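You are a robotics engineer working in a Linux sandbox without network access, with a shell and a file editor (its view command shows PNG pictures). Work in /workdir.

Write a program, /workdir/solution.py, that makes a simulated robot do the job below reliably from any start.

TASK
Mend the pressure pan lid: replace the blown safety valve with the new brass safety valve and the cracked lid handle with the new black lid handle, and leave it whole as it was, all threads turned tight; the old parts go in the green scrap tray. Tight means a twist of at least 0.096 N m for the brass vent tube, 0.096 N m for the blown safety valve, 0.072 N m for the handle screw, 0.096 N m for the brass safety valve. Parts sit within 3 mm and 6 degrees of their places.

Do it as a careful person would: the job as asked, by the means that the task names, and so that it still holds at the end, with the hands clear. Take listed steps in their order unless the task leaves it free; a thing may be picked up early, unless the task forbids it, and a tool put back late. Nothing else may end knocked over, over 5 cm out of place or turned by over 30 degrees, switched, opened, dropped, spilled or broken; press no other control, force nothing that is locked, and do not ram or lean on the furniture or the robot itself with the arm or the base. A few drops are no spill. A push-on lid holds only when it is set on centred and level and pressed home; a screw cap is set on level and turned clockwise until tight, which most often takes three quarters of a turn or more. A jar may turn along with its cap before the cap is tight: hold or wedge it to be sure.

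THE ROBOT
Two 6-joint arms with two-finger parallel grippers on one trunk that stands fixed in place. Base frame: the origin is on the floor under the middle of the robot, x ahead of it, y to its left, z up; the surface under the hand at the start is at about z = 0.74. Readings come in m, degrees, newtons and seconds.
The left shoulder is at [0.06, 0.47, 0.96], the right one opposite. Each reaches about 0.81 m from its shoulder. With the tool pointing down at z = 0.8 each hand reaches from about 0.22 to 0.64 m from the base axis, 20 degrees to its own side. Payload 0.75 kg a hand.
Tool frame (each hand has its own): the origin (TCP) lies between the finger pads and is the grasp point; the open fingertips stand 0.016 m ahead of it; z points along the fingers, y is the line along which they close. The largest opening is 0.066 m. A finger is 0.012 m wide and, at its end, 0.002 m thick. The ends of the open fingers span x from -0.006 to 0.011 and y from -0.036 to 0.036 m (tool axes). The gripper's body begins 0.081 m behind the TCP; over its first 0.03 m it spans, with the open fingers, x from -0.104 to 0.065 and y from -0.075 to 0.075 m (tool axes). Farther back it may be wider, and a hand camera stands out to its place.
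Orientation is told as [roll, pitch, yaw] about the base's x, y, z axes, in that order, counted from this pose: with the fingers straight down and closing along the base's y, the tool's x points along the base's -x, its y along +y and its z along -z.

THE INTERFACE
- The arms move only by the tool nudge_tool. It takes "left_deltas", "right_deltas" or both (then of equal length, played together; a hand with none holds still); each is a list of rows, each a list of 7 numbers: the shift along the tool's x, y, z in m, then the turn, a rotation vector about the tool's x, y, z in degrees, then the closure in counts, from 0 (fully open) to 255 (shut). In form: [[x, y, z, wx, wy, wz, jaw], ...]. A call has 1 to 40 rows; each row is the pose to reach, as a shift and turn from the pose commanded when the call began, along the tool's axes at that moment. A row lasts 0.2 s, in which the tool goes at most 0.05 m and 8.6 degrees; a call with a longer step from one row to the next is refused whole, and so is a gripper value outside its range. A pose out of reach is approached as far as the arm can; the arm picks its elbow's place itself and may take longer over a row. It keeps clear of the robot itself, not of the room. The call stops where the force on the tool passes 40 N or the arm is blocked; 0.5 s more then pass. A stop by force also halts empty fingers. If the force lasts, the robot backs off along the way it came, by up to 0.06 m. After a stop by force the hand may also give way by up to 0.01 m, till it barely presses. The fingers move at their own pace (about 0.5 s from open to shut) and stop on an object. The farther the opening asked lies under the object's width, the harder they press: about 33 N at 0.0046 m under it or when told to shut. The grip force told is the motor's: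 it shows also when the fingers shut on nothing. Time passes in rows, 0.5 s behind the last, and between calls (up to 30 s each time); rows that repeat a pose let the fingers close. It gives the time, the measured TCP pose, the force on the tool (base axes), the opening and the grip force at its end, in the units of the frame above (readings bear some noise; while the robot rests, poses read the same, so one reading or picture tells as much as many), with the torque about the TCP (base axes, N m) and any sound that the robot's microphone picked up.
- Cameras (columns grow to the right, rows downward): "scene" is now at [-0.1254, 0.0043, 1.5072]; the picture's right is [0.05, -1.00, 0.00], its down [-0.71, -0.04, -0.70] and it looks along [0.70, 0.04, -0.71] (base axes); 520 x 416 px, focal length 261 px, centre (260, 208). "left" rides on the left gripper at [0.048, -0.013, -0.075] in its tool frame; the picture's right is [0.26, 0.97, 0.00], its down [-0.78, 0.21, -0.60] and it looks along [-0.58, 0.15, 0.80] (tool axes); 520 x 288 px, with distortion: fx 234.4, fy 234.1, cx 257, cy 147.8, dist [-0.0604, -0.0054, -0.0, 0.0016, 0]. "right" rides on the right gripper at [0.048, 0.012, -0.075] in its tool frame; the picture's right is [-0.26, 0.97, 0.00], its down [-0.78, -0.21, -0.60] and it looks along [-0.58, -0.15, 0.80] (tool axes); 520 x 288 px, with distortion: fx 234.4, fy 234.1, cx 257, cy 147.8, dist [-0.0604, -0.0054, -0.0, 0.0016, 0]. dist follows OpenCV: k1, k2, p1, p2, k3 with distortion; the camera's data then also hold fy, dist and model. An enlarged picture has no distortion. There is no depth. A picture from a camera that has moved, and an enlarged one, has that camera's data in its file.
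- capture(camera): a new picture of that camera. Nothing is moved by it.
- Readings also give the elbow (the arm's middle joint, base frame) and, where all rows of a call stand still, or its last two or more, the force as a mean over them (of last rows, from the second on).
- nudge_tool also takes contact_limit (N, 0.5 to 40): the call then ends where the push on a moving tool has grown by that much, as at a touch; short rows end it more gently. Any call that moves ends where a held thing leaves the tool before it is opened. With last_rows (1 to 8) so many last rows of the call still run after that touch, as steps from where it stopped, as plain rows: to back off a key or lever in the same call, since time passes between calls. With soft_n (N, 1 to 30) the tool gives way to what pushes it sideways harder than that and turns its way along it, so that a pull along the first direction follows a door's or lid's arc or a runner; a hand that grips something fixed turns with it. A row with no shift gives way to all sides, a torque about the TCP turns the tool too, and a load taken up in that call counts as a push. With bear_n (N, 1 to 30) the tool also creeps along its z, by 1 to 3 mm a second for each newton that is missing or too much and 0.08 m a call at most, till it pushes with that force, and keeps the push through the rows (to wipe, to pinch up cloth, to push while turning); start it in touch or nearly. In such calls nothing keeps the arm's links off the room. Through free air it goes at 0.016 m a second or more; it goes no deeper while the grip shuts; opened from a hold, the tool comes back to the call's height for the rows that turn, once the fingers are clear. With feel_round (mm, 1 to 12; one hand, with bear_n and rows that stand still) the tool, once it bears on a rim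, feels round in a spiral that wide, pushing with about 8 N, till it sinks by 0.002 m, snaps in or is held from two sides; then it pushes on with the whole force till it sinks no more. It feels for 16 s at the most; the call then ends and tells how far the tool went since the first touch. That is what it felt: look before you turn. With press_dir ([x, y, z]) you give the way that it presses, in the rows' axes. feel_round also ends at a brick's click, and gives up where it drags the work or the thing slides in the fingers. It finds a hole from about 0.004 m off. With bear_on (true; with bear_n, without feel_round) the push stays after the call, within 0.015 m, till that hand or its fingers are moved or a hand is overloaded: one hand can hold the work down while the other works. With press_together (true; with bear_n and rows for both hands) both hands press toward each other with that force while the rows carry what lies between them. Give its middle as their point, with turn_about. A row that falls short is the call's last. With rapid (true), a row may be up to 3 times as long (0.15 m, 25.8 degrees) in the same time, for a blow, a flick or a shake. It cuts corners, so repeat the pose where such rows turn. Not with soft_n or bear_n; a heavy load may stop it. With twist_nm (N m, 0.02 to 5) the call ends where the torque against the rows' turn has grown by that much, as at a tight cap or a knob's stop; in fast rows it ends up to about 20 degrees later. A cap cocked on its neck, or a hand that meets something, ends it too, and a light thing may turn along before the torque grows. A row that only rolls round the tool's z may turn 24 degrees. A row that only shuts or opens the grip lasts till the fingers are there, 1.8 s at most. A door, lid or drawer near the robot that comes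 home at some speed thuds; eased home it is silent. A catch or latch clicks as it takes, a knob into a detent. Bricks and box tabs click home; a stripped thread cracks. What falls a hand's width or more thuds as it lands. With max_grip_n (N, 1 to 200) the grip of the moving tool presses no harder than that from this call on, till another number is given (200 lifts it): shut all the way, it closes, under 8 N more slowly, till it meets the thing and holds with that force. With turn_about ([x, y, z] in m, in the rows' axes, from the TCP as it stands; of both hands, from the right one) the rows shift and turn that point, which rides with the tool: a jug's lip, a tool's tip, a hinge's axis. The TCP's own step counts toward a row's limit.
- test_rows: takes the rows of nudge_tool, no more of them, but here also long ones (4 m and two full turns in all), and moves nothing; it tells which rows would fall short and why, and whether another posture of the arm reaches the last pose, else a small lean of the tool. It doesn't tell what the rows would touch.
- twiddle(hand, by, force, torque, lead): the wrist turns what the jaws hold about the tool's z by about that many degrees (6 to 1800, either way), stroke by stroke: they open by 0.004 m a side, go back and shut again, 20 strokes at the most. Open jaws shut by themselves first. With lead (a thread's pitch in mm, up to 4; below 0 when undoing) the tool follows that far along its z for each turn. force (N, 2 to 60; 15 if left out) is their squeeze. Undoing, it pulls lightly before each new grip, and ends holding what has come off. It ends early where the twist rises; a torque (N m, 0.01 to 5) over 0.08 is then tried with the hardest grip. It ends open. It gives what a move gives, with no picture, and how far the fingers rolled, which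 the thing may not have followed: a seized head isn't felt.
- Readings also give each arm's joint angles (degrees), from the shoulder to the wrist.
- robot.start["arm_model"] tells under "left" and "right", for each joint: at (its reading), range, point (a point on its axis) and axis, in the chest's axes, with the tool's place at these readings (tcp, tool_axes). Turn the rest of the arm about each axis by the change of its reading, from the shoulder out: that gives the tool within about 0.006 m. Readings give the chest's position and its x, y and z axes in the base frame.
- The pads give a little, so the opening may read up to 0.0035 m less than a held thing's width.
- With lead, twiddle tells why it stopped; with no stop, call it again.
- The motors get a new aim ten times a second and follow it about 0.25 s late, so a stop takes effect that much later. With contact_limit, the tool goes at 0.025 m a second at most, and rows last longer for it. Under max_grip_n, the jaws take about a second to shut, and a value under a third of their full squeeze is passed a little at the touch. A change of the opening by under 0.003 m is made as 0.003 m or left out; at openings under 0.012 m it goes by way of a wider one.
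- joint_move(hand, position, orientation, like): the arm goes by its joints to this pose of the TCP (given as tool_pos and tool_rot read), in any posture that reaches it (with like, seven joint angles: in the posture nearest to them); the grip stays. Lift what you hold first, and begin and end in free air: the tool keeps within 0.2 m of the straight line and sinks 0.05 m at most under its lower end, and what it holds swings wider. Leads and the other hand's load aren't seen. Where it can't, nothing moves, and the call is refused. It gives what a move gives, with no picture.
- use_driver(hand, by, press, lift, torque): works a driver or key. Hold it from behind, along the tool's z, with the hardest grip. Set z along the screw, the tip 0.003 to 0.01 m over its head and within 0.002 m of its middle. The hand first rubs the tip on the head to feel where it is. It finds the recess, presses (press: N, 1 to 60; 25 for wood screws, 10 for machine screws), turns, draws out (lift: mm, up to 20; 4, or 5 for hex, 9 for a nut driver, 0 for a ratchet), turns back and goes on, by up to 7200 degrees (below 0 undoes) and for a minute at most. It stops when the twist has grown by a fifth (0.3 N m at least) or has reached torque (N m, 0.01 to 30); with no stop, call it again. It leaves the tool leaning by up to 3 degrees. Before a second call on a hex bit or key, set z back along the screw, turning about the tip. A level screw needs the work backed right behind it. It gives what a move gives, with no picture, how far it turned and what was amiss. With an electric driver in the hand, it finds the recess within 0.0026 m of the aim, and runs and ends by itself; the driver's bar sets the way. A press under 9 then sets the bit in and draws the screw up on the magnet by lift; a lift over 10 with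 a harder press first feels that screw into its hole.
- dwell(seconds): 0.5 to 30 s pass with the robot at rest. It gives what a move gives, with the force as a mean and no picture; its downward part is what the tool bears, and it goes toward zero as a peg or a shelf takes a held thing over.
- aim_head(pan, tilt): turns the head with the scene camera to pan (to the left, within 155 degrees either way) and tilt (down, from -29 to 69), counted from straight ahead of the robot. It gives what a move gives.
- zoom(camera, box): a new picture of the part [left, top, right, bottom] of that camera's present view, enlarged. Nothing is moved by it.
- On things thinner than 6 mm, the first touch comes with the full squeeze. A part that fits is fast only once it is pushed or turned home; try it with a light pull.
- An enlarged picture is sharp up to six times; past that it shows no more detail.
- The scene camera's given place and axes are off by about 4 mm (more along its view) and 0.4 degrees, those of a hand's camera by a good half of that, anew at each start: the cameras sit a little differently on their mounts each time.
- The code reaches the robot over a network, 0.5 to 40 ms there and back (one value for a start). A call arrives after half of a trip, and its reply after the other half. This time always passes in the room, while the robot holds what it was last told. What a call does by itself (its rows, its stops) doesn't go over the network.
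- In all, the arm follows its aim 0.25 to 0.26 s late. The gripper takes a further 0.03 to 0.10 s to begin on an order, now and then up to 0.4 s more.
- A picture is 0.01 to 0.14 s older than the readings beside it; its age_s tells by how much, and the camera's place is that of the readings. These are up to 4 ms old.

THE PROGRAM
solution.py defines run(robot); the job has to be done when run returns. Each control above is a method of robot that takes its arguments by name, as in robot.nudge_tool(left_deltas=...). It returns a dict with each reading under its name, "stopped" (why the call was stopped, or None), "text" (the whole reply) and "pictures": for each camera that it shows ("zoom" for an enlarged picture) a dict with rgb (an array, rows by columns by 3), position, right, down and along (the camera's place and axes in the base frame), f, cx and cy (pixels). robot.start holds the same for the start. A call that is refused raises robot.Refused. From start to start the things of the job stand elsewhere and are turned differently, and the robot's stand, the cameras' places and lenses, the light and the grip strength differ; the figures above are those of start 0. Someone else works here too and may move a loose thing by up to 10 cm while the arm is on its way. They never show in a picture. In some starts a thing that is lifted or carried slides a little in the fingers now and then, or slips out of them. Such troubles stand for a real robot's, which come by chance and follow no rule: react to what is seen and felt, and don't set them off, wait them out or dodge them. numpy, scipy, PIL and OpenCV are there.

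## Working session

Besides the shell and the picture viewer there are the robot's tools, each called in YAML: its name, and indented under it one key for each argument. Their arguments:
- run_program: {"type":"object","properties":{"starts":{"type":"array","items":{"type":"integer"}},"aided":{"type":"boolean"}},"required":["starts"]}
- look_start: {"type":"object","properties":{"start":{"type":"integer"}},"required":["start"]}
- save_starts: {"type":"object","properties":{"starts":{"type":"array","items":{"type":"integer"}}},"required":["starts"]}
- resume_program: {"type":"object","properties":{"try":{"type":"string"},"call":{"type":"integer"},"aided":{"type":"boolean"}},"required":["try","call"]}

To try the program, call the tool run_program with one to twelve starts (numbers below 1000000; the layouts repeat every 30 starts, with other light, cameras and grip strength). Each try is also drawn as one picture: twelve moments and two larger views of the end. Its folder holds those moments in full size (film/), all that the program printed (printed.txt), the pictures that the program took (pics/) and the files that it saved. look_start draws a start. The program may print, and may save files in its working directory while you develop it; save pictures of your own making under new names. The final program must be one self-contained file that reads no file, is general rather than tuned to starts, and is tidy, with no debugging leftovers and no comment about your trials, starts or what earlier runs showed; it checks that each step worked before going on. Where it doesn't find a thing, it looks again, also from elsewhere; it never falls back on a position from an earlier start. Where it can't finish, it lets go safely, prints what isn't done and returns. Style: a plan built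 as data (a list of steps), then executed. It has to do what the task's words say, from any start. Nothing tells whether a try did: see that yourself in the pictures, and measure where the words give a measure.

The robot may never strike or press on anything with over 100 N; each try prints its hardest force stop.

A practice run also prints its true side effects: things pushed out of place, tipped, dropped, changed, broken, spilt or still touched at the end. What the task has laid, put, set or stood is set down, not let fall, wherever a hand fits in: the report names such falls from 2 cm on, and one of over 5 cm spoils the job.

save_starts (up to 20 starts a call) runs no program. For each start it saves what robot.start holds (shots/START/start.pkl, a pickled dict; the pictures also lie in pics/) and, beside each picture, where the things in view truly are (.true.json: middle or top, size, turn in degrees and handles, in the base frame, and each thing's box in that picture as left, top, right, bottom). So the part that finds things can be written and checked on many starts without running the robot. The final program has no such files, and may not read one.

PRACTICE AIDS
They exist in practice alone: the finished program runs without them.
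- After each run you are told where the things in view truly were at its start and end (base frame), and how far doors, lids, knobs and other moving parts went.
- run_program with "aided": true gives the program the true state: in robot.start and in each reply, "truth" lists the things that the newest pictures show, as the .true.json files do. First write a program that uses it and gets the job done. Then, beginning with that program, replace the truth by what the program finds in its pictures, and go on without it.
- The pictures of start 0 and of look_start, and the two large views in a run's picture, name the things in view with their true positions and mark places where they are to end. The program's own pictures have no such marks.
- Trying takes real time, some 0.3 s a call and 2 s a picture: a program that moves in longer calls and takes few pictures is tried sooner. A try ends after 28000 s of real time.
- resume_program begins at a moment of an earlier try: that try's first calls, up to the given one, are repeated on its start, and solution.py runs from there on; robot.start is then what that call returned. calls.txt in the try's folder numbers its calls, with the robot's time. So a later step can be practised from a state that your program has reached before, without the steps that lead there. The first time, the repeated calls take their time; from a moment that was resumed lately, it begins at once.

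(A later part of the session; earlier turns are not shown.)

View /workdir/view/a.png

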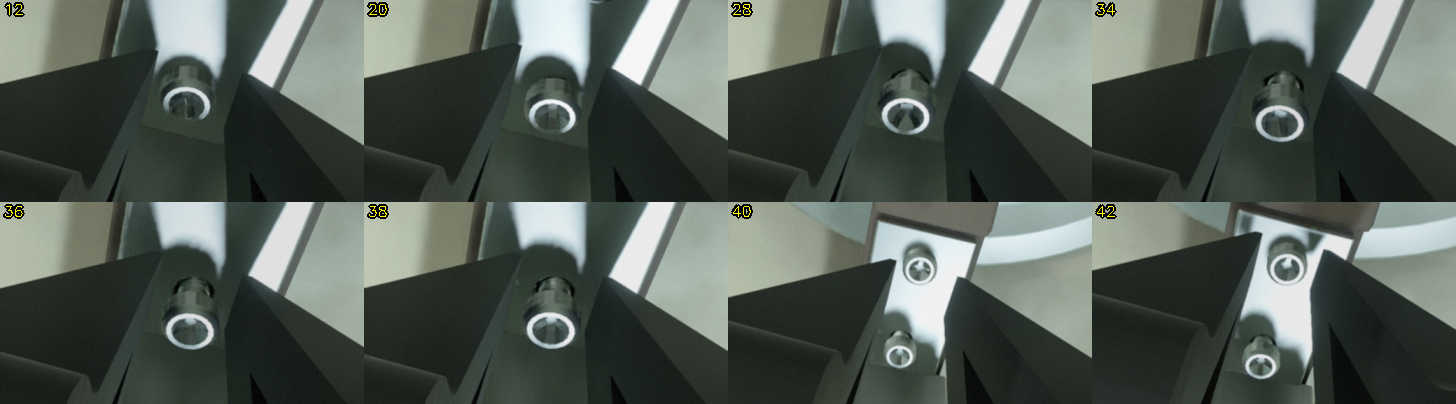

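```bash
cd /workdir && ls && wc -l src/* exp/* tools/* && cat src/10_geom.py src/20_vision.py
```

```text
exp
mk.sh
pics
runs
shots
solution.py
src
start0
tools
view
  160 src/10_geom.py
  215 src/20_vision.py
   36 src/30_models.py
  274 src/40_arm.py
   39 exp/common.py
   30 exp/dev.py
   14 exp/e1.py
   22 exp/e10.py
   22 exp/e11.py
   19 exp/e12.py
   23 exp/e2.py
   26 exp/e3.py
   40 exp/e4.py
   35 exp/e5.py
   29 exp/e6.py
   31 exp/e7.py
   19 exp/e8.py
   21 exp/e9.py
   26 exp/kin.py
   53 exp/lib0.py
   10 tools/an1.py
   17 tools/an10.py
   12 tools/an11.py
    8 tools/an12.py
   21 tools/an2.py
   15 tools/an3.py
   29 tools/an4.py
   12 tools/an5.py
   44 tools/an6.py
   29 tools/an7.py
   15 tools/an8.py
   26 tools/an9.py
    6 tools/base.py
   51 tools/bundle.py
   21 tools/calls.py
   11 tools/draw.py
   18 tools/mont.py
   19 tools/rec.py
 1498 total
import cv2
import numpy as np
from scipy.spatial import ConvexHull
from scipy.spatial.transform import Rotation

MM = 0.001
UP = np.array([0.0, 0.0, 1.0])
DOWNWARD = np.diag([-1.0, 1.0, -1.0])


# ---------------------------------------------------------------- poses (4 x 4 matrices)

def turn(degrees):
    """Rotation matrix of a rotation vector in degrees."""
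    return cv2.Rodrigues(np.radians(np.asarray(degrees, float)))[0]


def turn_of(rot):
    """Rotation vector in degrees of a rotation matrix."""
    return Rotation.from_matrix(rot).as_rotvec(degrees=True)


def pose(pos=(0, 0, 0), rot=None):
    out = np.eye(4)
    out[:3, 3] = pos
    if rot is not None:
        out[:3, :3] = rot
    return out


def shift(x=0.0, y=0.0, z=0.0):
    return pose((x, y, z))


def spin(degrees):
    return pose(rot=turn((0, 0, degrees)))


def flat(x, y, z, yaw):
    return pose((x, y, z), turn((0, 0, yaw)))


def inv(a):
    return pose(-a[:3, :3].T @ a[:3, 3], a[:3, :3].T)


def carry(a, points):
    return np.asarray(points, float) @ a[:3, :3].T + a[:3, 3]


def yaw_of(a):
    return float(np.degrees(np.arctan2(a[1, 0], a[0, 0])))


def wrap(degrees, period=360.0):
    return (degrees + period / 2) % period - period / 2


def unit(v):
    v = np.asarray(v, float)
    return v / np.maximum(np.linalg.norm(v, axis=-1, keepdims=True), 1e-12)


def angle_between(a, b):
    return float(np.degrees(np.arccos(np.clip(unit(a) @ unit(b), -1, 1))))


def align(a, b):
    """The least rotation that takes direction a to direction b."""
    axis = np.cross(unit(a), unit(b))
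    if np.linalg.norm(axis) < 1e-9:
        axis = np.cross(unit(a), (0.6, 0.8, 0.01))
    return turn(unit(axis) * angle_between(a, b))


def twist(step, about):
    """The motion of a shift (m) and a turn (degrees) about a point."""
    rot = turn(step[3:])
    return pose(about - rot @ about + step[:3], rot)


def twist_of(motion, about):
    return np.r_[carry(motion, about) - about, turn_of(motion[:3, :3])]


# ---------------------------------------------------------------- shapes (given in mm)

class Solid:
    """A convex body. Its outline counts as an edge, and so does every fold sharper than `fold`."""

    def __init__(self, points, fold=28.0, weight=1.0):
        self.points = np.asarray(points, float) * MM
        self.weight = weight
        hull = ConvexHull(self.points)
        face, corner = np.nonzero(hull.neighbors > np.arange(len(hull.neighbors))[:, None])
        other = hull.neighbors[face, corner]
        normals = hull.equations[:, :3]
        bend = np.degrees(np.arccos(np.clip((normals[face] * normals[other]).sum(1), -1, 1)))
        real = bend > 0.05
        face, corner, other = face[real], corner[real], other[real]
        self.starts = self.points[hull.simplices[face, (corner + 1) % 3]]
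        self.ends = self.points[hull.simplices[face, (corner + 2) % 3]]
        self.sides = hull.equations[face], hull.equations[other]
        self.sharp = bend[real] > fold
        self.planes = hull.equations[np.unique(hull.equations.round(6), axis=0, return_index=True)[1]]
        self.middle = (self.points.min(0) + self.points.max(0)) / 2
        self.radius = np.linalg.norm(self.points - self.middle, axis=1).max()

    def edges(self, eye):
        first, second = (side[:, :3] @ eye + side[:, 3] > 0 for side in self.sides)
        seen = (first != second) | (first & self.sharp)
        return self.starts[seen], self.ends[seen]

    def hides(self, eye, points, margin):
        rays = points - eye
        way = unit(rays)
        near = np.linalg.norm(np.cross(way, self.middle - eye), axis=1) < self.radius + abs(margin)
        out = np.zeros(len(points), bool)
        if near.any():
            slope = rays[near] @ self.planes[:, :3].T
            slope[np.abs(slope) < 1e-12] = 1e-12
            at = -(self.planes[:, :3] @ eye + self.planes[:, 3] - margin) / slope
            enter = np.where(slope < 0, at, 0.0).max(1)
            out[near] = enter < np.where(slope > 0, at, 1.0).min(1)
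        return out

    def depth(self, points):
        """How far each point lies outside (at least), or inside where negative."""
        return (points @ self.planes[:, :3].T + self.planes[:, 3]).max(1)


class Ring:
    """A level circle drawn on a surface, such as the rim of a hole."""

    def __init__(self, x, y, z, radius, weight=1.0):
        self.points = np.array(circle(radius, z, x, y, 64)) * MM
        self.weight = weight

    def edges(self, eye):
        keep = slice(None) if eye[2] > self.points[0, 2] else slice(0)
        return self.points[keep], np.roll(self.points, 1, 0)[keep]


def circle(radius, z, x=0.0, y=0.0, n=48):
    return [(x + radius * np.cos(a), y + radius * np.sin(a), z) for a in np.arange(n) * 2 * np.pi / n]


def lathe(profile, x=0.0, y=0.0, n=48, **options):
    return Solid([p for radius, z in profile for p in circle(radius, z, x, y, n)], **options)


def box(x0, x1, half_y, z0, z1, **options):
    return Solid([(x, y, z) for x in (x0, x1) for y in (-half_y, half_y) for z in (z0, z1)], **options)


def rounded(corners, radius, **options):
    """The hull of balls round the given points: only its outline shows."""
    ball = [(radius * np.cos(e) * np.cos(a), radius * np.cos(e) * np.sin(a), radius * np.sin(e))
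            for e in np.radians(np.arange(-90, 91, 30)) for a in np.radians(np.arange(0, 360, 30))]
    return Solid((np.array(corners, float)[:, None] + ball).reshape(-1, 3), fold=180.0, **options)


# ---------------------------------------------------------------- pictures and edge fitting

class View:
    """One picture with the pose of its camera in the frame that the models are placed in."""

    def __init__(self, picture, frame=None):
        self.rgb = np.asarray(picture["rgb"])
        self.height, self.width = self.rgb.shape[:2]
        axes = np.array([picture["right"], picture["down"], picture["along"]], float).T
        u, _, v = np.linalg.svd(axes)
        self.camera = pose(picture["position"], u @ v)
        if frame is not None:
            self.camera = frame @ self.camera
        self.focal = np.array([picture["f"], picture.get("fy") or picture["f"]], float)
        self.centre = np.array([picture["cx"], picture["cy"]], float)
        dist = picture.get("dist")
        self.dist = np.zeros(5) if dist is None else np.asarray(dist, float)
        self.tone = cv2.GaussianBlur(np.log(self.rgb.astype(np.float32) + 22), (0, 0), 0.8)

    @property
    def eye(self):
        return self.camera[:3, 3]

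    def bend(self, xy):
        k1, k2, p1, p2, k3 = self.dist
        x, y = xy[..., 0], xy[..., 1]
        r2 = np.minimum(x * x + y * y, 3.0)
        gain = 1 + r2 * (k1 + r2 * (k2 + r2 * k3))
        return np.stack([x * gain + 2 * p1 * x * y + p2 * (r2 + 2 * x * x),
                         y * gain + p1 * (r2 + 2 * y * y) + 2 * p2 * x * y], -1)

    def project(self, points):
        local = (np.asarray(points, float) - self.eye) @ self.camera[:3, :3]
        return self.bend(local[..., :2] / np.maximum(local[..., 2:], 1e-4)) * self.focal + self.centre

    def rays(self, pixels):
        seen = (np.asarray(pixels, float) - self.centre) / self.focal
        xy = seen.copy()
        for _ in range(8):
            xy += seen - self.bend(xy)
        return np.concatenate([xy, np.ones_like(xy[..., :1])], -1) @ self.camera[:3, :3].T

    def at_height(self, pixels, z):
        rays = self.rays(pixels)
        return self.eye + rays * (z - self.eye[2]) / np.minimum(rays[..., 2:], -1e-6)

    def scale(self, point):
        """Pixels per metre at a point."""
        return self.focal[0] / max((point - self.eye) @ self.camera[:3, 2], 0.01)

    def inside(self, pixels, margin=0.0):
        return ((pixels > margin) & (pixels < np.array([self.width, self.height]) - margin)).all(-1)

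    def read(self, image, pixels):
        where = (np.asarray(pixels) - 0.5).astype(np.float32)
        return cv2.remap(image, where[..., 0], where[..., 1], cv2.INTER_LINEAR, borderMode=cv2.BORDER_REPLICATE)


class Outline:
    """Points on those edges of a placed model that a view shows, in the model's frame."""

    def __init__(self, view, model, place, others=(), spacing=4.0, most=700):
        eye = carry(inv(place), view.eye)
        starts, ends, weights = [], [], []
        for part in model:
            if part.weight > 0:
                a, b = part.edges(eye)
                starts.append(a), ends.append(b), weights.append(np.full(len(a), part.weight))
        starts, ends, weights = (np.concatenate(x) for x in (starts, ends, weights))
        a, b = view.project(carry(place, starts)), view.project(carry(place, ends))
        size = np.array([view.width, view.height])
        outside = (np.maximum(a, b) < 0).any(1) | (np.minimum(a, b) > size).any(1)
        lengths = np.where(outside, 0.0, np.minimum(np.linalg.norm(b - a, axis=1), 2000.0))
        total = np.cumsum(lengths)
        marks = np.arange(0.5, total[-1] if len(total) else 0.0, max(spacing, lengths.sum() / (2 * most)))
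        edge = np.searchsorted(total, marks)
        along = (1 - (total[edge] - marks) / lengths[edge])[:, None]
        points = starts[edge] + along * (ends - starts)[edge]
        keep = view.inside(view.project(carry(place, points)), 3)
        keep &= ~hidden(view.eye, carry(place, points), [(model, place)], -0.12 * MM)
        for other, where, margin in others:
            keep &= ~hidden(view.eye, carry(place, points), [(other, where)], margin)
        self.view = view
        self.points, self.weights = points[keep], weights[edge][keep]
        self.tangents = unit((ends - starts)[edge][keep])

    def in_picture(self, place):
        pixels = self.view.project(carry(place, self.points))
        along = unit(self.view.project(carry(place, self.points + 1e-4 * self.tangents)) - pixels)
        return pixels, along, along[:, ::-1] * (1, -1)

    def contrast(self, place, reach):
        """Edge strength across each point, at whole pixels from -reach to reach."""
        pixels, along, across = self.in_picture(place)
        line = pixels[:, None] + across[:, None] * np.arange(-reach - 1, reach + 2)[:, None]
        tone = sum(self.view.read(self.view.tone, line + step * along[:, None]) for step in (-1.5, 0, 1.5)) / 3
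        strength = np.sqrt(((tone[:, 2:] - tone[:, :-2]) ** 2).mean(2))
        return pixels, across, strength * self.view.inside(line[:, 1:-1], 1)

    def match(self, place, spread):
        """For each point the likeliest edge near it: where it is, its normal and how clear it is."""
        reach = int(np.clip(2.5 * spread, 3, 40))
        pixels, across, strength = self.contrast(place, reach)
        mid, before, after = strength[:, 1:-1], strength[:, :-2], strength[:, 2:]
        offsets = np.arange(-reach + 1, reach) + np.clip(
            0.5 * (after - before) / np.maximum(2 * mid - before - after, 1e-6), -0.5, 0.5)
        clear = np.clip(mid - 0.025, 0, None) / (mid + 0.06) * (mid >= before) * (mid > after)
        best = (clear * np.exp(-0.5 * (offsets / spread) ** 2)).argmax(1)
        rows = np.arange(len(pixels))
        return pixels + across * offsets[rows, best][:, None], across, clear[rows, best]


def hidden(eye, points, bodies, margin):
    out = np.zeros(len(points), bool)
    for model, place in bodies:
        back = inv(place)
        local_eye, local = carry(back, eye), carry(back, points)
        for part in model:
            if isinstance(part, Solid) and len(points):
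                out |= part.hides(local_eye, local, margin)
    return out


class Fit:
    """A model's fitted place. `score` is the share of its edges that the pictures confirm, and `doubt`
    the covariance of the place, along and round its own axes at the point `about`."""

    def __init__(self, place, score=0.0, count=0, about=None, doubt=None):
        self.place, self.score, self.count, self.about, self.doubt = place, score, count, about, doubt


def doubts(shift_by, turn_by):
    """The covariance of a place that is unsure along (m) and round (degrees) its three axes."""
    return np.diag(np.r_[np.broadcast_to(shift_by, 3), np.broadcast_to(turn_by, 3)] ** 2 + 1e-14)


def fit(views, model, place, doubt, about=(0, 0, 0), others=(), start=2.0 * MM, expected=None):
    """Slide a model onto its edges. `doubt` is how far it may stray from `expected`, along and round its
    own axes at the point `about`; `start` is how far off its edges may be at first."""
    about, slack = np.asarray(about, float), np.linalg.cholesky(doubt)
    expected = place if expected is None else expected
    probes = np.diag([1e-5] * 3 + [1e-2] * 3)
    outlines = []
    for step, share in enumerate((1, 1, 0.7, 0.5, 0.35, 0.25, 0.15, 0.1, 0.05, 0, 0)):
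        if step % 4 == 0:
            outlines = [o for o in (Outline(v, model or v.model, place, others) for v in views) if len(o.points) > 3]
        if not outlines:
            return Fit(place, about=about, doubt=doubt)
        slopes, misses, weights, spreads, worths = [], [], [], [], []
        for outline in outlines:
            scale = outline.view.scale(carry(place, about))
            spread = max(share * start * scale, 1.0, 0.2 * MM * scale)
            goal, across, clear = outline.match(place, spread)
            pixels = outline.view.project(carry(place, outline.points))
            nudged = [outline.view.project(carry(place @ twist(p, about), outline.points)) for p in probes]
            slopes.append(np.stack([((n - pixels) * across).sum(1) for n in nudged], 1) / probes.diagonal())
            misses.append(((goal - pixels) * across).sum(1))
            weights.append(clear * outline.weights)
            spreads.append(np.full(len(clear), spread))
            worths.append(np.full(len(clear), min(0.15, 50 / len(clear))))
        slope, miss, weight, spread, worth = (np.concatenate(x) for x in (slopes, misses, weights, spreads, worths))
        strayed = np.linalg.solve(slack, twist_of(inv(expected) @ place, about))
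        move, scaled = np.zeros(6), slope @ slack
        for _ in range(4):
            trust = worth * weight / (spread ** 2 * 0.5 + (miss - slope @ move) ** 2)
            left = np.linalg.inv(scaled.T @ (scaled * trust[:, None]) + np.eye(6))
            move = slack @ left @ (scaled.T @ (trust * miss) - strayed)
        place = place @ twist(move, about)
    full = np.concatenate([o.weights for o in outlines])
    score = (np.minimum(weight * 2, full) * (np.abs(miss - slope @ move) < 1.2 * spread)).sum() / full.sum()
    return Fit(place, float(score), len(miss), about, slack @ left @ slack.T)


def responses(view, shrink):
    """For eight directions, how clearly an edge runs across each at every pixel of the shrunk picture."""
    small = cv2.resize(view.tone, None, fx=1 / shrink, fy=1 / shrink, interpolation=cv2.INTER_AREA)
    gx, gy = (cv2.Sobel(small, cv2.CV_32F, dx, 1 - dx) / 4 for dx in (1, 0))
    xx, xy, yy = (gx * gx).mean(2), (gx * gy).mean(2), (gy * gy).mean(2)
    strength = np.sqrt(xx + yy)
    clear = np.clip(strength - 0.02, 0, None) / (strength + 0.07)
    maps = []
    for a in np.arange(8) * np.pi / 8:
        share = (xx * np.cos(a) ** 2 + xy * np.sin(2 * a) + yy * np.sin(a) ** 2) / (xx + yy + 1e-9)
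        maps.append((clear * (share ** 3 - 0.3)).astype(np.float32))
    return maps


def seek(view, model, places, reach, about=(0, 0, 0), others=(), grain=0.8 * MM, keep=3, level=False):
    """Slide the outline of each trial place across the picture by up to `reach`; gives the best places."""
    scale = view.scale(carry(places[0], about))
    shrink = max(1, int(round(grain * scale)))
    span = int(np.ceil(reach * scale / shrink))
    maps = [np.pad(m, span + 1) for m in responses(view, shrink)]
    found = []
    for place in places:
        outline = Outline(view, model, place, others, spacing=max(3.0, 1.5 * shrink), most=250)
        if len(outline.points) < 8:
            continue
        pixels, _, across = outline.in_picture(place)
        bins = np.round(np.arctan2(across[:, 1], across[:, 0]) * 8 / np.pi).astype(int) % 8
        total = np.zeros((2 * span + 1,) * 2, np.float32)
        for (u, v), k, weight in zip((pixels / shrink).astype(int) + 1, bins, outline.weights):
            total += weight * maps[k][v:v + 2 * span + 1, u:u + 2 * span + 1]
        total /= outline.weights.sum()
        for _ in range(keep):
            v, u = np.unravel_index(total.argmax(), total.shape)
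            point = carry(place, about)
            pixel = view.project(point) + (np.array([u, v]) - span) * shrink
            there = (view.at_height(pixel, point[2]) if level
                     else view.eye + view.rays(pixel) * view.focal[0] / view.scale(point))
            found.append((float(total[v, u]), pose(there - point) @ place))
            total[max(v - 2, 0):v + 3, max(u - 2, 0):u + 3] = -1
    return sorted(found, key=lambda f: -f[0])[:keep]
```

```bash
cd /workdir && cat src/30_models.py src/40_arm.py
```

```text
# ---------------------------------------------------------------- the things, in mm
# Every part of the lid is drawn where it sits on the whole lid: origin on the table under the lid's
# middle, x along the handle. Screws and valves have their origin under the middle of the head.

def sections(*cuts):
    return [(x, side * y, z) for x, y, heights in cuts for side in (-1, 1) for z in heights]


def fingers(opening):
    corners = ((-1.7, -0.07, 16), (8.34, -0.07, 16), (-1.7, 1.5, 16), (8.34, 1.5, 16),
               (-12.2, 2.8, -14), (13, 2.8, -14), (-4, 19, -14), (14.2, 14.8, -14))
    return [Solid([(x, side * (opening / MM / 2 + y), z) for x, y, z in corners], fold=180) for side in (-1, 1)]


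def hand(opening):
    roots = [Solid([(x, side * (opening / MM / 2 + y), z) for x in (-25, 20) for y in (2, 25) for z in (-12, -70)],
                   weight=0) for side in (-1, 1)]
    return fingers(opening) + roots


SCREW = [lathe([(4.5, 0), (4.5, 3.1), (3.64, 4)]), Ring(0, 0, 4, 2.72), lathe([(2, -18), (2, 0)])]
SCREW_SEATS = [shift(x * MM, 0, 52 * MM) for x in (86, 110)]
VALVE_SEAT = shift(46 * MM, 0, 36 * MM)
SCREW_HEADS = [lathe([(4.5, 52), (4.5, 55.1), (3.64, 56)], x) for x in (86, 110)] + [Ring(x, 0, 56, 2.72) for x in (86, 110)]
GUARD = [box(77, 121, 13, 50, 52), box(121, 123, 16.8, 50, 72)]
HANDLE = [box(74, 124, 15, 36, 50),
          rounded(sections((36, 9.24, (53.2, 54.4)), (71.1, 11.94, (53.2, 54.4))), 3),
          rounded(sections((127.5, 10.7, (36.1, 46)), (160.6, 8.07, (36.1, 46))), 4),
          rounded(sections((160.6, 8.07, (36.1, 46)), (242, 11.4, (36.1, 46)), (247.4, 9.25, (36.1, 46)),
                           (250.9, 5.7, (36.1, 46))), 4),
          rounded(sections((235.9, 7.55, (3, 36)), (245.2, 7.55, (3, 36))), 3)]
LID = [lathe([(99, 0), (99, 16.8)], n=96), lathe([(88, 20.3), (74.6, 28.6)], n=96),
       lathe([(10.5, 28), (9.5, 36)]), lathe([(10.5, 28), (9.5, 36)], 46), box(74, 122.5, 9, 18, 36, weight=0),
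       lathe([(14.8, 46.7), (14.8, 67), (7.9, 71.4)]), lathe([(7.9, 71.4), (7.9, 80)])]


# ---------------------------------------------------------------- the arms

JOINTS = [0, 1, 3, 4, 5, 6]
LEAD_UP = np.array([0.10, 0.52, 0.32, 0.10, 0.12, 0.10])
LEAD_DOWN = np.array([0.10, 0.98, 0.30, 0.10, 0.12, 0.10])
SOFTNESS = np.array([0.2, 0.44, 0.35, 0.0, 0.0, 0.0])
OFFSET_DOUBT = np.array([1.0, 1.0, 1.0, 2.0, 2.0, 2.0])
SURE = 0.5
JAW_COUNTS, JAW_OPENINGS = [255, 210, 200, 150, 80, 0], [0.0, 11.8, 14.0, 26.9, 45.1, 66.1]


class Trouble(Exception):
    """A step did not work."""


class Link:
    """Calls the robot and keeps its newest readings."""

    def __init__(self, robot):
        self.robot, self.now = robot, robot.start

    def call(self, control, **arguments):
        reply = getattr(self.robot, control)(**arguments)
        if "left_tool_pos" in reply:
            self.now = reply
        return reply

    def picture(self, camera):
        return self.call("capture", camera=camera)["pictures"][camera]

    def enlarged(self, camera, view, pixel, times):
        half = np.array([view.width, view.height]) / times / 2
        middle = np.clip(pixel, half, (view.width, view.height) - half)
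        corners = [float(x) for x in (*(middle - half), *(middle + half))]
        return self.call("zoom", camera=camera, box=corners)["pictures"]["zoom"]


class Chain:
    """The kinematics of one arm, angles in degrees."""

    def __init__(self, model, chest):
        self.zero = np.array(model["at"])[JOINTS]
        self.limits = np.array(model["range"])[JOINTS]
        self.points = carry(chest, np.array(model["point"])[JOINTS])
        self.axes = unit(np.array(model["axis"])[JOINTS]) @ chest[:3, :3].T
        u, _, v = np.linalg.svd(np.array(model["tool_axes"]).T)
        self.end = chest @ pose(model["tcp"], u @ v)

    def walk(self, joints):
        """The tool's pose, and a point on each joint's axis with its direction."""
        motion, points, axes = np.eye(4), [], []
        for point, axis, angle in zip(self.points, self.axes, joints - self.zero):
            points.append(carry(motion, point)), axes.append(motion[:3, :3] @ axis)
            motion = motion @ twist(np.r_[0, 0, 0, axis * angle], point)
        return motion @ self.end, np.array(points), np.array(axes)

    def forward(self, joints):
        return self.walk(joints)[0]

    def slopes(self, joints, point):
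        """How a point that rides with the tool shifts (m) and turns (degrees) for a degree of each joint."""
        _, points, axes = self.walk(joints)
        return np.vstack([np.radians(np.cross(axes, point - points)).T, axes.T])

    def solve(self, goal, joints):
        """The joint angles nearest to the given ones that reach a pose, or None."""
        joints, weights = np.array(joints, float), np.r_[[300.0] * 3, [1.0] * 3]
        for _ in range(60):
            here = self.forward(joints)
            miss = twist_of(goal @ inv(here), here[:3, 3]) * weights
            if np.abs(miss).max() < 1e-3:
                return joints
            slopes = self.slopes(joints, here[:3, 3]) * weights[:, None]
            step = np.linalg.solve(slopes.T @ slopes + 1e-4 * np.eye(6), slopes.T @ miss)
            joints += step * min(1.0, 12 / max(np.abs(step).max(), 1e-9))
        return None


def between(a, b, share):
    return pose(a[:3, 3] + share * (b[:3, 3] - a[:3, 3]),
                turn(share * turn_of(b[:3, :3] @ a[:3, :3].T)) @ a[:3, :3])


def gap(a, b):
    """How far two poses lie apart, in m and in degrees."""
    return np.linalg.norm(a[:3, 3] - b[:3, 3]), np.linalg.norm(turn_of(a[:3, :3].T @ b[:3, :3]))


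class Arm:
    """One arm with its hand and camera.

    The joints truly stand a few degrees off their readings; `offsets` is learnt from every look at a
    thing that lies level. They also stick: `lead` is how far each joint's command is ahead of it."""

    def __init__(self, link, side):
        self.link, self.side = link, side
        start = link.robot.start
        chest = pose(start["chest position"], np.array(start["chest axes"], float).T)
        self.chain = Chain(start["arm_model"][side], chest)
        self.offsets, self.doubt = np.zeros(6), np.diag(np.r_[OFFSET_DOUBT ** 2, np.ones(4)])
        self.learnt_at, self.landmark = None, None
        self.mount = np.eye(4)
        self.jaw = 0.0
        self.read()

    def reading(self, name):
        return np.array(self.link.now[f"{self.side}_{name}"], float)

    def read(self):
        rot = Rotation.from_euler("xyz", self.reading("tool_rot"), degrees=True).as_matrix() @ DOWNWARD
        self.told = pose(self.reading("tool_pos"), rot)
        angles = self.reading("joint angles")[JOINTS]
        solved = self.chain.solve(self.told, angles)
        self.joints = angles if solved is None else solved
        self.opening = float(self.reading("opening"))
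        self.force = self.reading("mean force" if f"{self.side}_mean force" in self.link.now else "wrist_force")
        wrist = self.chain.walk(self.joints)[1][4]
        self.lead = -SOFTNESS * np.degrees(self.force @ self.chain.slopes(self.joints, wrist)[:3])

    @property
    def tool(self):
        return self.chain.forward(self.joints + self.offsets)

    def joints_for(self, goal, near=None):
        joints = self.chain.solve(goal, (self.joints if near is None else near) + self.offsets)
        return None if joints is None else joints - self.offsets

    def set_jaw(self, opening):
        if opening is not None:
            self.jaw = float(np.interp(opening / MM, JAW_OPENINGS, JAW_COUNTS))

    def play(self, aims, jaws=None, **options):
        """One call through the given joint commands. Gives the reply."""
        back = inv(self.chain.forward(self.joints + self.lead))
        steps = [back @ self.chain.forward(aim) for aim in aims]
        jaws = [self.jaw] * len(aims) if jaws is None else jaws
        return self.rows([(*step[:3, 3], *turn_of(step[:3, :3]), jaw) for step, jaw in zip(steps, jaws)], **options)

    def rows(self, rows, **options):
        reply = self.link.call("nudge_tool", **{f"{self.side}_deltas": [[float(x) for x in row] for row in rows]},
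                               **options)
        self.read()
        return reply

    def route(self, goals, pace, turn_pace):
        """Joint commands along straight lines through the goals, each joint led by what it sticks."""
        aims, here, joints, lead = [], self.tool, self.joints, self.lead
        for goal in goals:
            length, angle = gap(here, goal)
            rows = int(max(1, np.ceil(length / pace), np.ceil(angle / turn_pace)))
            for row in range(1, rows + 1):
                reached = self.joints_for(between(here, goal, row / rows), joints)
                if reached is None:
                    raise Trouble(f"a place is out of the {self.side} arm's reach")
                way = reached - joints
                lead = lead + np.minimum(np.abs(way) * rows / 0.1, 1) * (np.where(way > 0, LEAD_UP, -LEAD_DOWN) - lead)
                aims.append(reached + lead)
                joints = reached
            here = goal
        return aims

    def move(self, *goals, opening=None, pace=0.03, turn_pace=7.0, **options):
        """Go through the goals. Gives why the move was stopped, or None."""
        self.set_jaw(opening)
        aims = self.route(goals, pace, turn_pace)
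        calls = int(np.ceil(len(aims) / 24))
        for part in np.array_split(np.array(aims), calls):
            stopped = self.play(list(part), **options)["stopped"]
            if stopped:
                return stopped
        return None

    def bear(self, newtons=0.0):
        """Take the strain off the joints, so that they don't creep on, and leave a push straight down."""
        levers = np.degrees(self.chain.slopes(self.joints, self.told[:3, 3])[2])
        self.play([self.joints - newtons * SOFTNESS * levers] * 3)

    def settle(self, goal, point=(0, 0, 0.016), level=0.5 * MM, height=0.6 * MM, tries=10):
        """Small steps till a point of the tool is at its goal. Gives what is left."""
        for _ in range(tries):
            here = carry(self.tool, point)
            miss = carry(goal, point) - here
            if np.linalg.norm(miss[:2]) < level and abs(miss[2]) < height:
                break
            slopes = self.chain.slopes(self.joints + self.offsets, here)
            want = np.r_[miss, turn_of(goal[:3, :3] @ self.tool[:3, :3].T)]
            weights = np.r_[1 / level, 1 / level, 1 / height, 1.0, 1.0, 1.0]
            best = None
            for chosen in JOINT_CHOICES:
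                part = slopes[:, chosen] * weights[:, None]
                step = np.linalg.lstsq(part, want * weights, rcond=None)[0]
                cost = ((part @ step - want * weights) ** 2).sum() + ((part * STICK[chosen]) ** 2).sum()
                if best is None or cost < best[0]:
                    best = cost, chosen, step
            _, chosen, step = best
            aim = self.joints.copy()
            aim[chosen] += 0.8 * step + np.where(step > 0, LEAD_UP[chosen], -LEAD_DOWN[chosen]) * (SOFTNESS[chosen] > 0)
            self.play([aim] * 2)
        return carry(goal, point) - carry(self.tool, point)

    def grip(self, opening, **options):
        """Move only the fingers. Gives the opening reached."""
        self.set_jaw(opening)
        self.play([self.joints + self.lead] * 2, **options)
        return self.opening

    # ------------------------------------------------------------ seeing

    def views(self, *targets, whole=True):
        """The camera's picture and, for each (point, times), an enlarged one round that point."""
        frame = self.tool @ self.mount @ inv(self.told)
        wide = View(self.link.picture(self.side), frame)
        return [wide] * whole + [View(self.link.enlarged(self.side, wide, wide.project(point), times), frame)
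                                 for point, times in targets]

    def in_view(self):
        """The hand, as something that hides other things."""
        return hand(self.opening), self.tool, 2.5 * MM

    def sight(self, views, model, place, about, stray=None, others=(), starts=None):
        """Fit a thing that lies level, and improve the joint offsets by it. `stray` is how far (m, degrees)
        it may lie from `place`; without it, it hasn't moved since this arm's last look."""
        doubt = self.doubt.copy()
        if self.learnt_at is not None:
            travel = np.abs(self.joints - self.learnt_at)
            doubt[:6, :6] += np.diag(0.02 ** 2 + (0.004 * travel) ** 2 + (0.002 * travel[:5].sum()) ** 2)
        if stray is not None:
            doubt[6:], doubt[:, 6:] = 0.0, 0.0
            doubt[6:, 6:] = np.diag([stray[0], stray[0], 0.4 * MM, stray[1]]) ** 2
        point = carry(place, about)
        slopes = np.zeros((6, 10))
        slopes[:, :6] = -self.chain.slopes(self.joints + self.offsets, point)
        slopes[:3, 6:9], slopes[5, 9] = np.eye(3), 1.0
        slopes = np.kron(np.eye(2), place[:3, :3].T) @ slopes
        spread = slopes @ doubt @ slopes.T + doubts(0.2 * MM, 0.1)
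        others = [self.in_view(), *others]
        seen = max((fit(views, model, start, spread, about, others, expected=place) for start in starts or [place]),
                   key=lambda f: f.score)
        if seen.score < SURE:
            return seen
        gain = doubt @ slopes.T @ np.linalg.inv(spread)
        change = gain @ twist_of(inv(place) @ seen.place, np.asarray(about, float))
        self.doubt = doubt - gain @ (spread - seen.doubt) @ gain.T
        before = self.tool
        self.offsets, self.learnt_at = self.offsets + change[:6], self.joints
        for view in views:
            view.camera = self.tool @ inv(before) @ view.camera
        found = self.tool @ inv(before) @ seen.place
        level = spin(yaw_of(found)) @ spin(-yaw_of(place)) @ pose(rot=place[:3, :3])
        seen.place = pose(carry(found, about) - carry(level, about)) @ level
        return seen

    def calibrate(self):
        """Find how the camera sits on its mount, from how it sees the fingers."""
        about, groups = np.array([0.003, 0, 0.016]), []
        for opening in (0.014, 0.05):
            self.grip(opening)
            back = inv(self.tool)
            tips = [about] if opening < 0.02 else [about + (0, side * self.opening / 2, 0) for side in (-1, 1)]
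            views = self.views(*[(carry(self.tool, tip - (0, 0, 0.006)), 3.5) for tip in tips], whole=False)
            for view in views:
                view.camera, view.model = back @ view.camera, fingers(self.opening)
            groups += views
        tries = [fit(groups, None, place, doubts(3 * MM, 0.25), (0.048, 0, -0.075), expected=np.eye(4), start=3 * MM)
                 for _, place in seek(groups[0], groups[0].model, [np.eye(4)], 7 * MM, about, grain=0.3 * MM)]
        best = max(tries, key=lambda f: f.score)
        self.mount = shift(0.6 * MM, 0, -0.8 * MM) @ inv(best.place) @ self.mount
        return best


STICK = np.array([0.08, 0.12, 0.12, 0.10, 0.10, 0.10])
JOINT_CHOICES = [[j for j in range(6) if k >> j & 1] for k in range(1, 64)]
```

```bash
cd /workdir && cat mk.sh exp/dev.py exp/common.py exp/e12.py tools/base.py tools/rec.py tools/draw.py tools/calls.py tools/mont.py
```

```text
#!/bin/bash
cat src/*.py exp/dev.py "$@" > solution.py; python3 -c "import ast;ast.parse(open('solution.py').read())"

# ======== dev only
import pickle,time as _time
np.set_printoptions(precision=2,suppress=True,linewidth=200)
def tw(a,b,about=(0,0,0)): return twist_of(inv(a)@b,np.array(about,float))*[1e3,1e3,1e3,1,1,1]
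def thing(truth,name): return [t for t in truth if t['name']==name]
REC=[]; CALLS=[]; TAG=['']
_call=Link.call
def _spy(s,control,**k):
    r=_call(s,control,**k)
    CALLS.append(dict(control=control,args=k,tag=TAG[0],reply={a:v for a,v in r.items() if a not in('pictures',)}))
    for c,p in r.get('pictures',{}).items():
        REC.append(dict(cam=k.get('camera'),kind=c,pic=p,tag=TAG[0],call=len(CALLS),read={a:v for a,v in s.now.items() if a not in('pictures','text','truth','arm_model')},truth=r.get('truth')))
    return r
Link.call=_spy
_views=Arm.views
def _v(s,*a,**k):
    n=len(REC); out=_views(s,*a,**k)
    for r in REC[n:]: r['frame']=s.tool@s.mount@inv(s.told); r['tool']=s.tool
    return out
Arm.views=_v
def dump(**extra):
    for r in REC:
        r['pic']=dict(r['pic']); 
        if not isinstance(r['pic']['rgb'],bytes): r['pic']['rgb']=cv2.imencode('.png',np.asarray(r['pic']['rgb']))[1].tobytes()
    pickle.dump(REC,open('rec.pkl','wb')); pickle.dump(dict(calls=CALLS,**extra),open('calls.pkl','wb'))
def show(a,tag=''):
    L=a.link.now; h=a.side
    print(tag,'#%d'%len(CALLS),'t',L['t'],'F',L[h+'_wrist_force'],'T',L[h+'_torque'],'op',L[h+'_opening'],L[h+'_grip_force'],'q',a.joints.round(1),L.get('stopped') or '')
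def down(yaw): return turn((0,0,yaw))@DOWNWARD
LOG=open('log.txt','w'); T0=_time.time()
def P(*a): print(*a,file=LOG); LOG.flush()
def show(a,tag=''):
    L=a.link.now; h=a.side
    P(tag,'#%d'%len(CALLS),'t',L['t'],'real',round(_time.time()-T0),'F',a.force.round(1),'T',L[h+'_torque'],'op',L[h+'_opening'],L[h+'_grip_force'],'q',a.joints.round(1),L.get('stopped') or '')
def look_lid(a,L,M,about,stray=None,zoom=3,reach=0):
    V=a.views((carry(L,about),zoom))
    c=None if reach==0 else [p for s,p in seek(V[1],M,[L],reach,about,[a.in_view()])]
    f=a.sight(V,M,L,about,stray,starts=c)
    P('look',round(f.score,2),f.count,'new',tw(L,f.place,about)[[0,1,2,5]],'offs',a.offsets)
    for r,v in zip(REC[-2:],V): r['L']=f.place; r['frame']=a.tool@a.mount@inv(a.told); r['tool']=a.tool
    return f.place
def truths(*names):
    T=REC[-1]['truth']
    return [(t['centre'],t['yaw'],t['tilt']) for t in T if any(n in t['name'] for n in names)]
def strokes2(a,n,first,last,wide=0.013,**k):
    a.set_jaw(wide); op=a.jaw; rows=[]
    def go(f,t,j):
        m=int(np.ceil(abs(t-f)/23.9))
        for i in range(1,m+1): rows.append([0,0,0,0,0,float(f+(t-f)*i/m),j])
    go(0,first,op)
    for i in range(n):
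        rows.append(rows[-1][:6]+[255]); go(first,last,255); rows.append(rows[-1][:6]+[op])
        go(last,first if i<n-1 else 0,op)
    return a.rows(rows,**k)
def begin(robot):
    link=Link(robot); a=Arm(link,'left'); b=Arm(link,'right')
    T=robot.start['truth']
    w=np.array(thing(T,'small whistle weight')[0]['centre']); yaw=thing(T,'pressure pan lid')[0]['yaw']
    L=flat(w[0],w[1],0.74,yaw)
    b.move(pose((0.3,-0.4,1.05),down(0)))
    f=a.calibrate(); P('mount',f.score,tw(np.eye(4),a.mount))
    return link,a,b,L
TIP=np.array([0,0,0.016])
def state(a,b,**k): return dict(arms=[{n:getattr(x,n) for n in('offsets','doubt','learnt_at','mount','jaw')} for x in(a,b)],start={n:v for n,v in a.link.robot.start.items() if n in('arm_model','chest position','chest axes')},**k)
def resume(robot,S):
    robot.start.update(S['start']); link=Link(robot); A=[Arm(link,'left'),Arm(link,'right')]
    for x,d in zip(A,S['arms']): x.__dict__.update(d)
    return link,A[0],A[1]
def run(robot):
  S={}
  try:
    link,a,b,L=begin(robot); M=LID+HANDLE+GUARD+SCREW_HEADS; about=np.array([0.098,0,0.052])
    for k,(x,lean,half) in enumerate(((110,13,21),(86,0,19))):
        def at(h): return L@shift(x*MM,0,52*MM+7.65*MM*np.sin(np.radians(lean)))@pose(rot=turn((0,-lean,0))@down(0))@shift(-0.3*MM,0,-0.016-h*MM)
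        if k==0:
            a.move(at(80),opening=0.03); show(a)
            L=look_lid(a,L,M,about,(0.01,3),reach=0.02)
        a.move(at(26),opening=0.014); L=look_lid(a,L,M,about,None if k==0 else (0.003,2))
        a.move(at(7)); P('settle',a.settle(at(6),height=2*MM,level=0.7*MM)*1e3); L=look_lid(a,L,M,about)
        a.move(at(2),pace=0.003); P(tw(at(0),a.tool,TIP)); a.move(at(-1),pace=0.003); P(tw(at(0),a.tool,TIP)); a.bear(3); show(a)
        for i in range(14):
            r=strokes2(a,6,half,-half); 
            V=a.views((carry(L,(x*MM,0,0.056)),4),whole=False); P(len(CALLS),link.now['t'],tw(at(0),a.tool,TIP)[:3],a.force.round(1),truths('handle screw'),'real',round(_time.time()-T0),r['stopped'] or '')
        S[k]=state(a,b,L=L,call=len(CALLS))
        a.move(at(26)); M=LID+HANDLE+GUARD
    L=look_lid(a,L,M,about,(0.003,2)); S[2]=state(a,b,L=L,call=len(CALLS))
  finally: dump(S=S)
import glob,sys,pickle,time
for f in sorted(glob.glob('/workdir/src/[1-3]*.py'))+['/workdir/tools/draw.py','/workdir/tools/bundle.py']: exec(open(f).read())
sys.path.insert(0,'/workdir/tools')
from rec import *
np.set_printoptions(precision=2,suppress=True,linewidth=170)
def tw(a,b,about=(0,0,0)): return twist_of(inv(a)@b,np.array(about,float))*[1e3,1e3,1e3,1,1,1]
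import pickle,cv2,numpy as np,sys
sys.path.insert(0,'/workdir/tools')
from mont import mont
def load(run):
    R=pickle.load(open(f'/workdir/runs/{run}/rec.pkl','rb'))
    for r in R:
        if isinstance(r['pic']['rgb'],bytes): r['pic']['rgb']=cv2.imdecode(np.frombuffer(r['pic']['rgb'],np.uint8),1)
    return R
def bgr(r,gamma=1.0):
    im=r['pic']['rgb'][...,::-1].copy()
    if gamma!=1: im=(255*(im/255.)**gamma).astype(np.uint8)
    return im
def lab(im,t):
    cv2.putText(im,str(t),(3,14),0,0.5,(0,0,0),3);cv2.putText(im,str(t),(3,14),0,0.5,(0,255,255),1); return im
if __name__=='__main__':
    R=load(sys.argv[1]); cols=int(sys.argv[2]); sc=float(sys.argv[3]); g=float(sys.argv[4])
    idx=[int(i) for i in sys.argv[5:]]
    if not idx: print(' '.join(f"{i}:{r['tag']}/{r['kind'][0]}{r['pic']['f']/234.4:.0f}" for i,r in enumerate(R)))
    else: mont([lab(cv2.resize(bgr(R[i],g),None,fx=sc,fy=sc,interpolation=cv2.INTER_AREA if sc<1 else cv2.INTER_CUBIC),i) for i in idx],'/workdir/view/a.png',cols)
def overlay(view,bodies,others=(),sc=2,gamma=0.8,color=(0,0,255)):
    im=(255*(view.rgb[...,::-1]/255.)**gamma).astype(np.uint8)
    im=cv2.resize(im,None,fx=sc,fy=sc,interpolation=cv2.INTER_CUBIC)
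    cols=[color,(255,0,255),(0,200,255),(255,128,0)]
    for k,(model,place) in enumerate(bodies):
        o=Outline(view,model,place,others,spacing=2.5,most=3000)
        if len(o.points)==0: continue
        for u,v in view.project(carry(place,o.points))*sc:
            im[int(v):int(v)+1,int(u):int(u)+1]=cols[k%4]
            if sc>=1.5: im[int(v):int(v)+2,int(u):int(u)+1]=cols[k%4]
    return im
import glob,sys,pickle
for f in sorted(glob.glob('/workdir/src/[1-4]*.py')): exec(open(f).read())
np.set_printoptions(precision=2,suppress=True,linewidth=200)
def loadcalls(run,side='left'):
    D=pickle.load(open(f'/workdir/runs/{run}/calls.pkl','rb')); n=int(run.split('start')[1].split('_')[0])
    st=pickle.load(open(f'/workdir/shots/{n%30 if n%30<20 else 0}/start.pkl','rb'))
    ch=Chain(st['arm_model'][side],pose(st['chest position']))
    def told(r): return pose(r[side+'_tool_pos'],Rotation.from_euler('xyz',r[side+'_tool_rot'],degrees=True).as_matrix()@DOWNWARD)
    def q(r): return ch.solve(told(r),np.array(r[side+'_joint angles'])[JOINTS])
    return D,ch,told,q,st
if __name__=='__main__':
    side=sys.argv[4] if len(sys.argv)>4 else 'left'
    D,ch,told,q,st=loadcalls(sys.argv[1],side); prev=st; lag=np.zeros(6)
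    for i,c in enumerate(D['calls']):
        r=c['reply']
        if 'left_tool_pos' not in r: continue
        rows=c['args'].get(side+'_deltas')
        if rows and int(sys.argv[2])<=i+1<=int(sys.argv[3]):
            q0=q(prev); w=np.array(rows[-1]); dc=ch.solve(told(prev)@pose(w[:3],turn(w[3:6])),q0)-q0; dm=q(r)-q0; lag+=dc-dm
            print(i+1,len(rows),' | '.join(f'{a:5.2f} {b:5.2f} {l:5.2f}' for a,b,l in zip(dc,dm,lag)),(told(r)[:3,3]-told(prev)[:3,3])*1e3,r[side+'_wrist_force'],r[side+'_torque'],r[side+'_opening'],(r['stopped'] or '')[:30])
        prev=r
import sys, cv2, numpy as np, os
def mont(files,out,cols=2,scale=1.0,label=True):
    ims=[]
    for f in files:
        im=cv2.imread(f) if isinstance(f,str) else f
        if scale!=1: im=cv2.resize(im,None,fx=scale,fy=scale,interpolation=cv2.INTER_CUBIC if scale>1 else cv2.INTER_AREA)
        if label and isinstance(f,str):
            t='/'.join(f.split('/')[-3::2]) if f.count('/')>=2 else f
            cv2.putText(im,t,(3,12),0,0.4,(0,0,0),3);cv2.putText(im,t,(3,12),0,0.4,(0,255,255),1)
        ims.append(im)
    h=max(i.shape[0] for i in ims); w=max(i.shape[1] for i in ims)
    rows=(len(ims)+cols-1)//cols
    M=np.zeros((rows*h,cols*w,3),np.uint8)
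    for k,i in enumerate(ims):
        M[k//cols*h:k//cols*h+i.shape[0],k%cols*w:k%cols*w+i.shape[1]]=i
    cv2.imwrite(out,M)
if __name__=='__main__':
    mont(sys.argv[4:],sys.argv[1],int(sys.argv[2]),float(sys.argv[3]))
```

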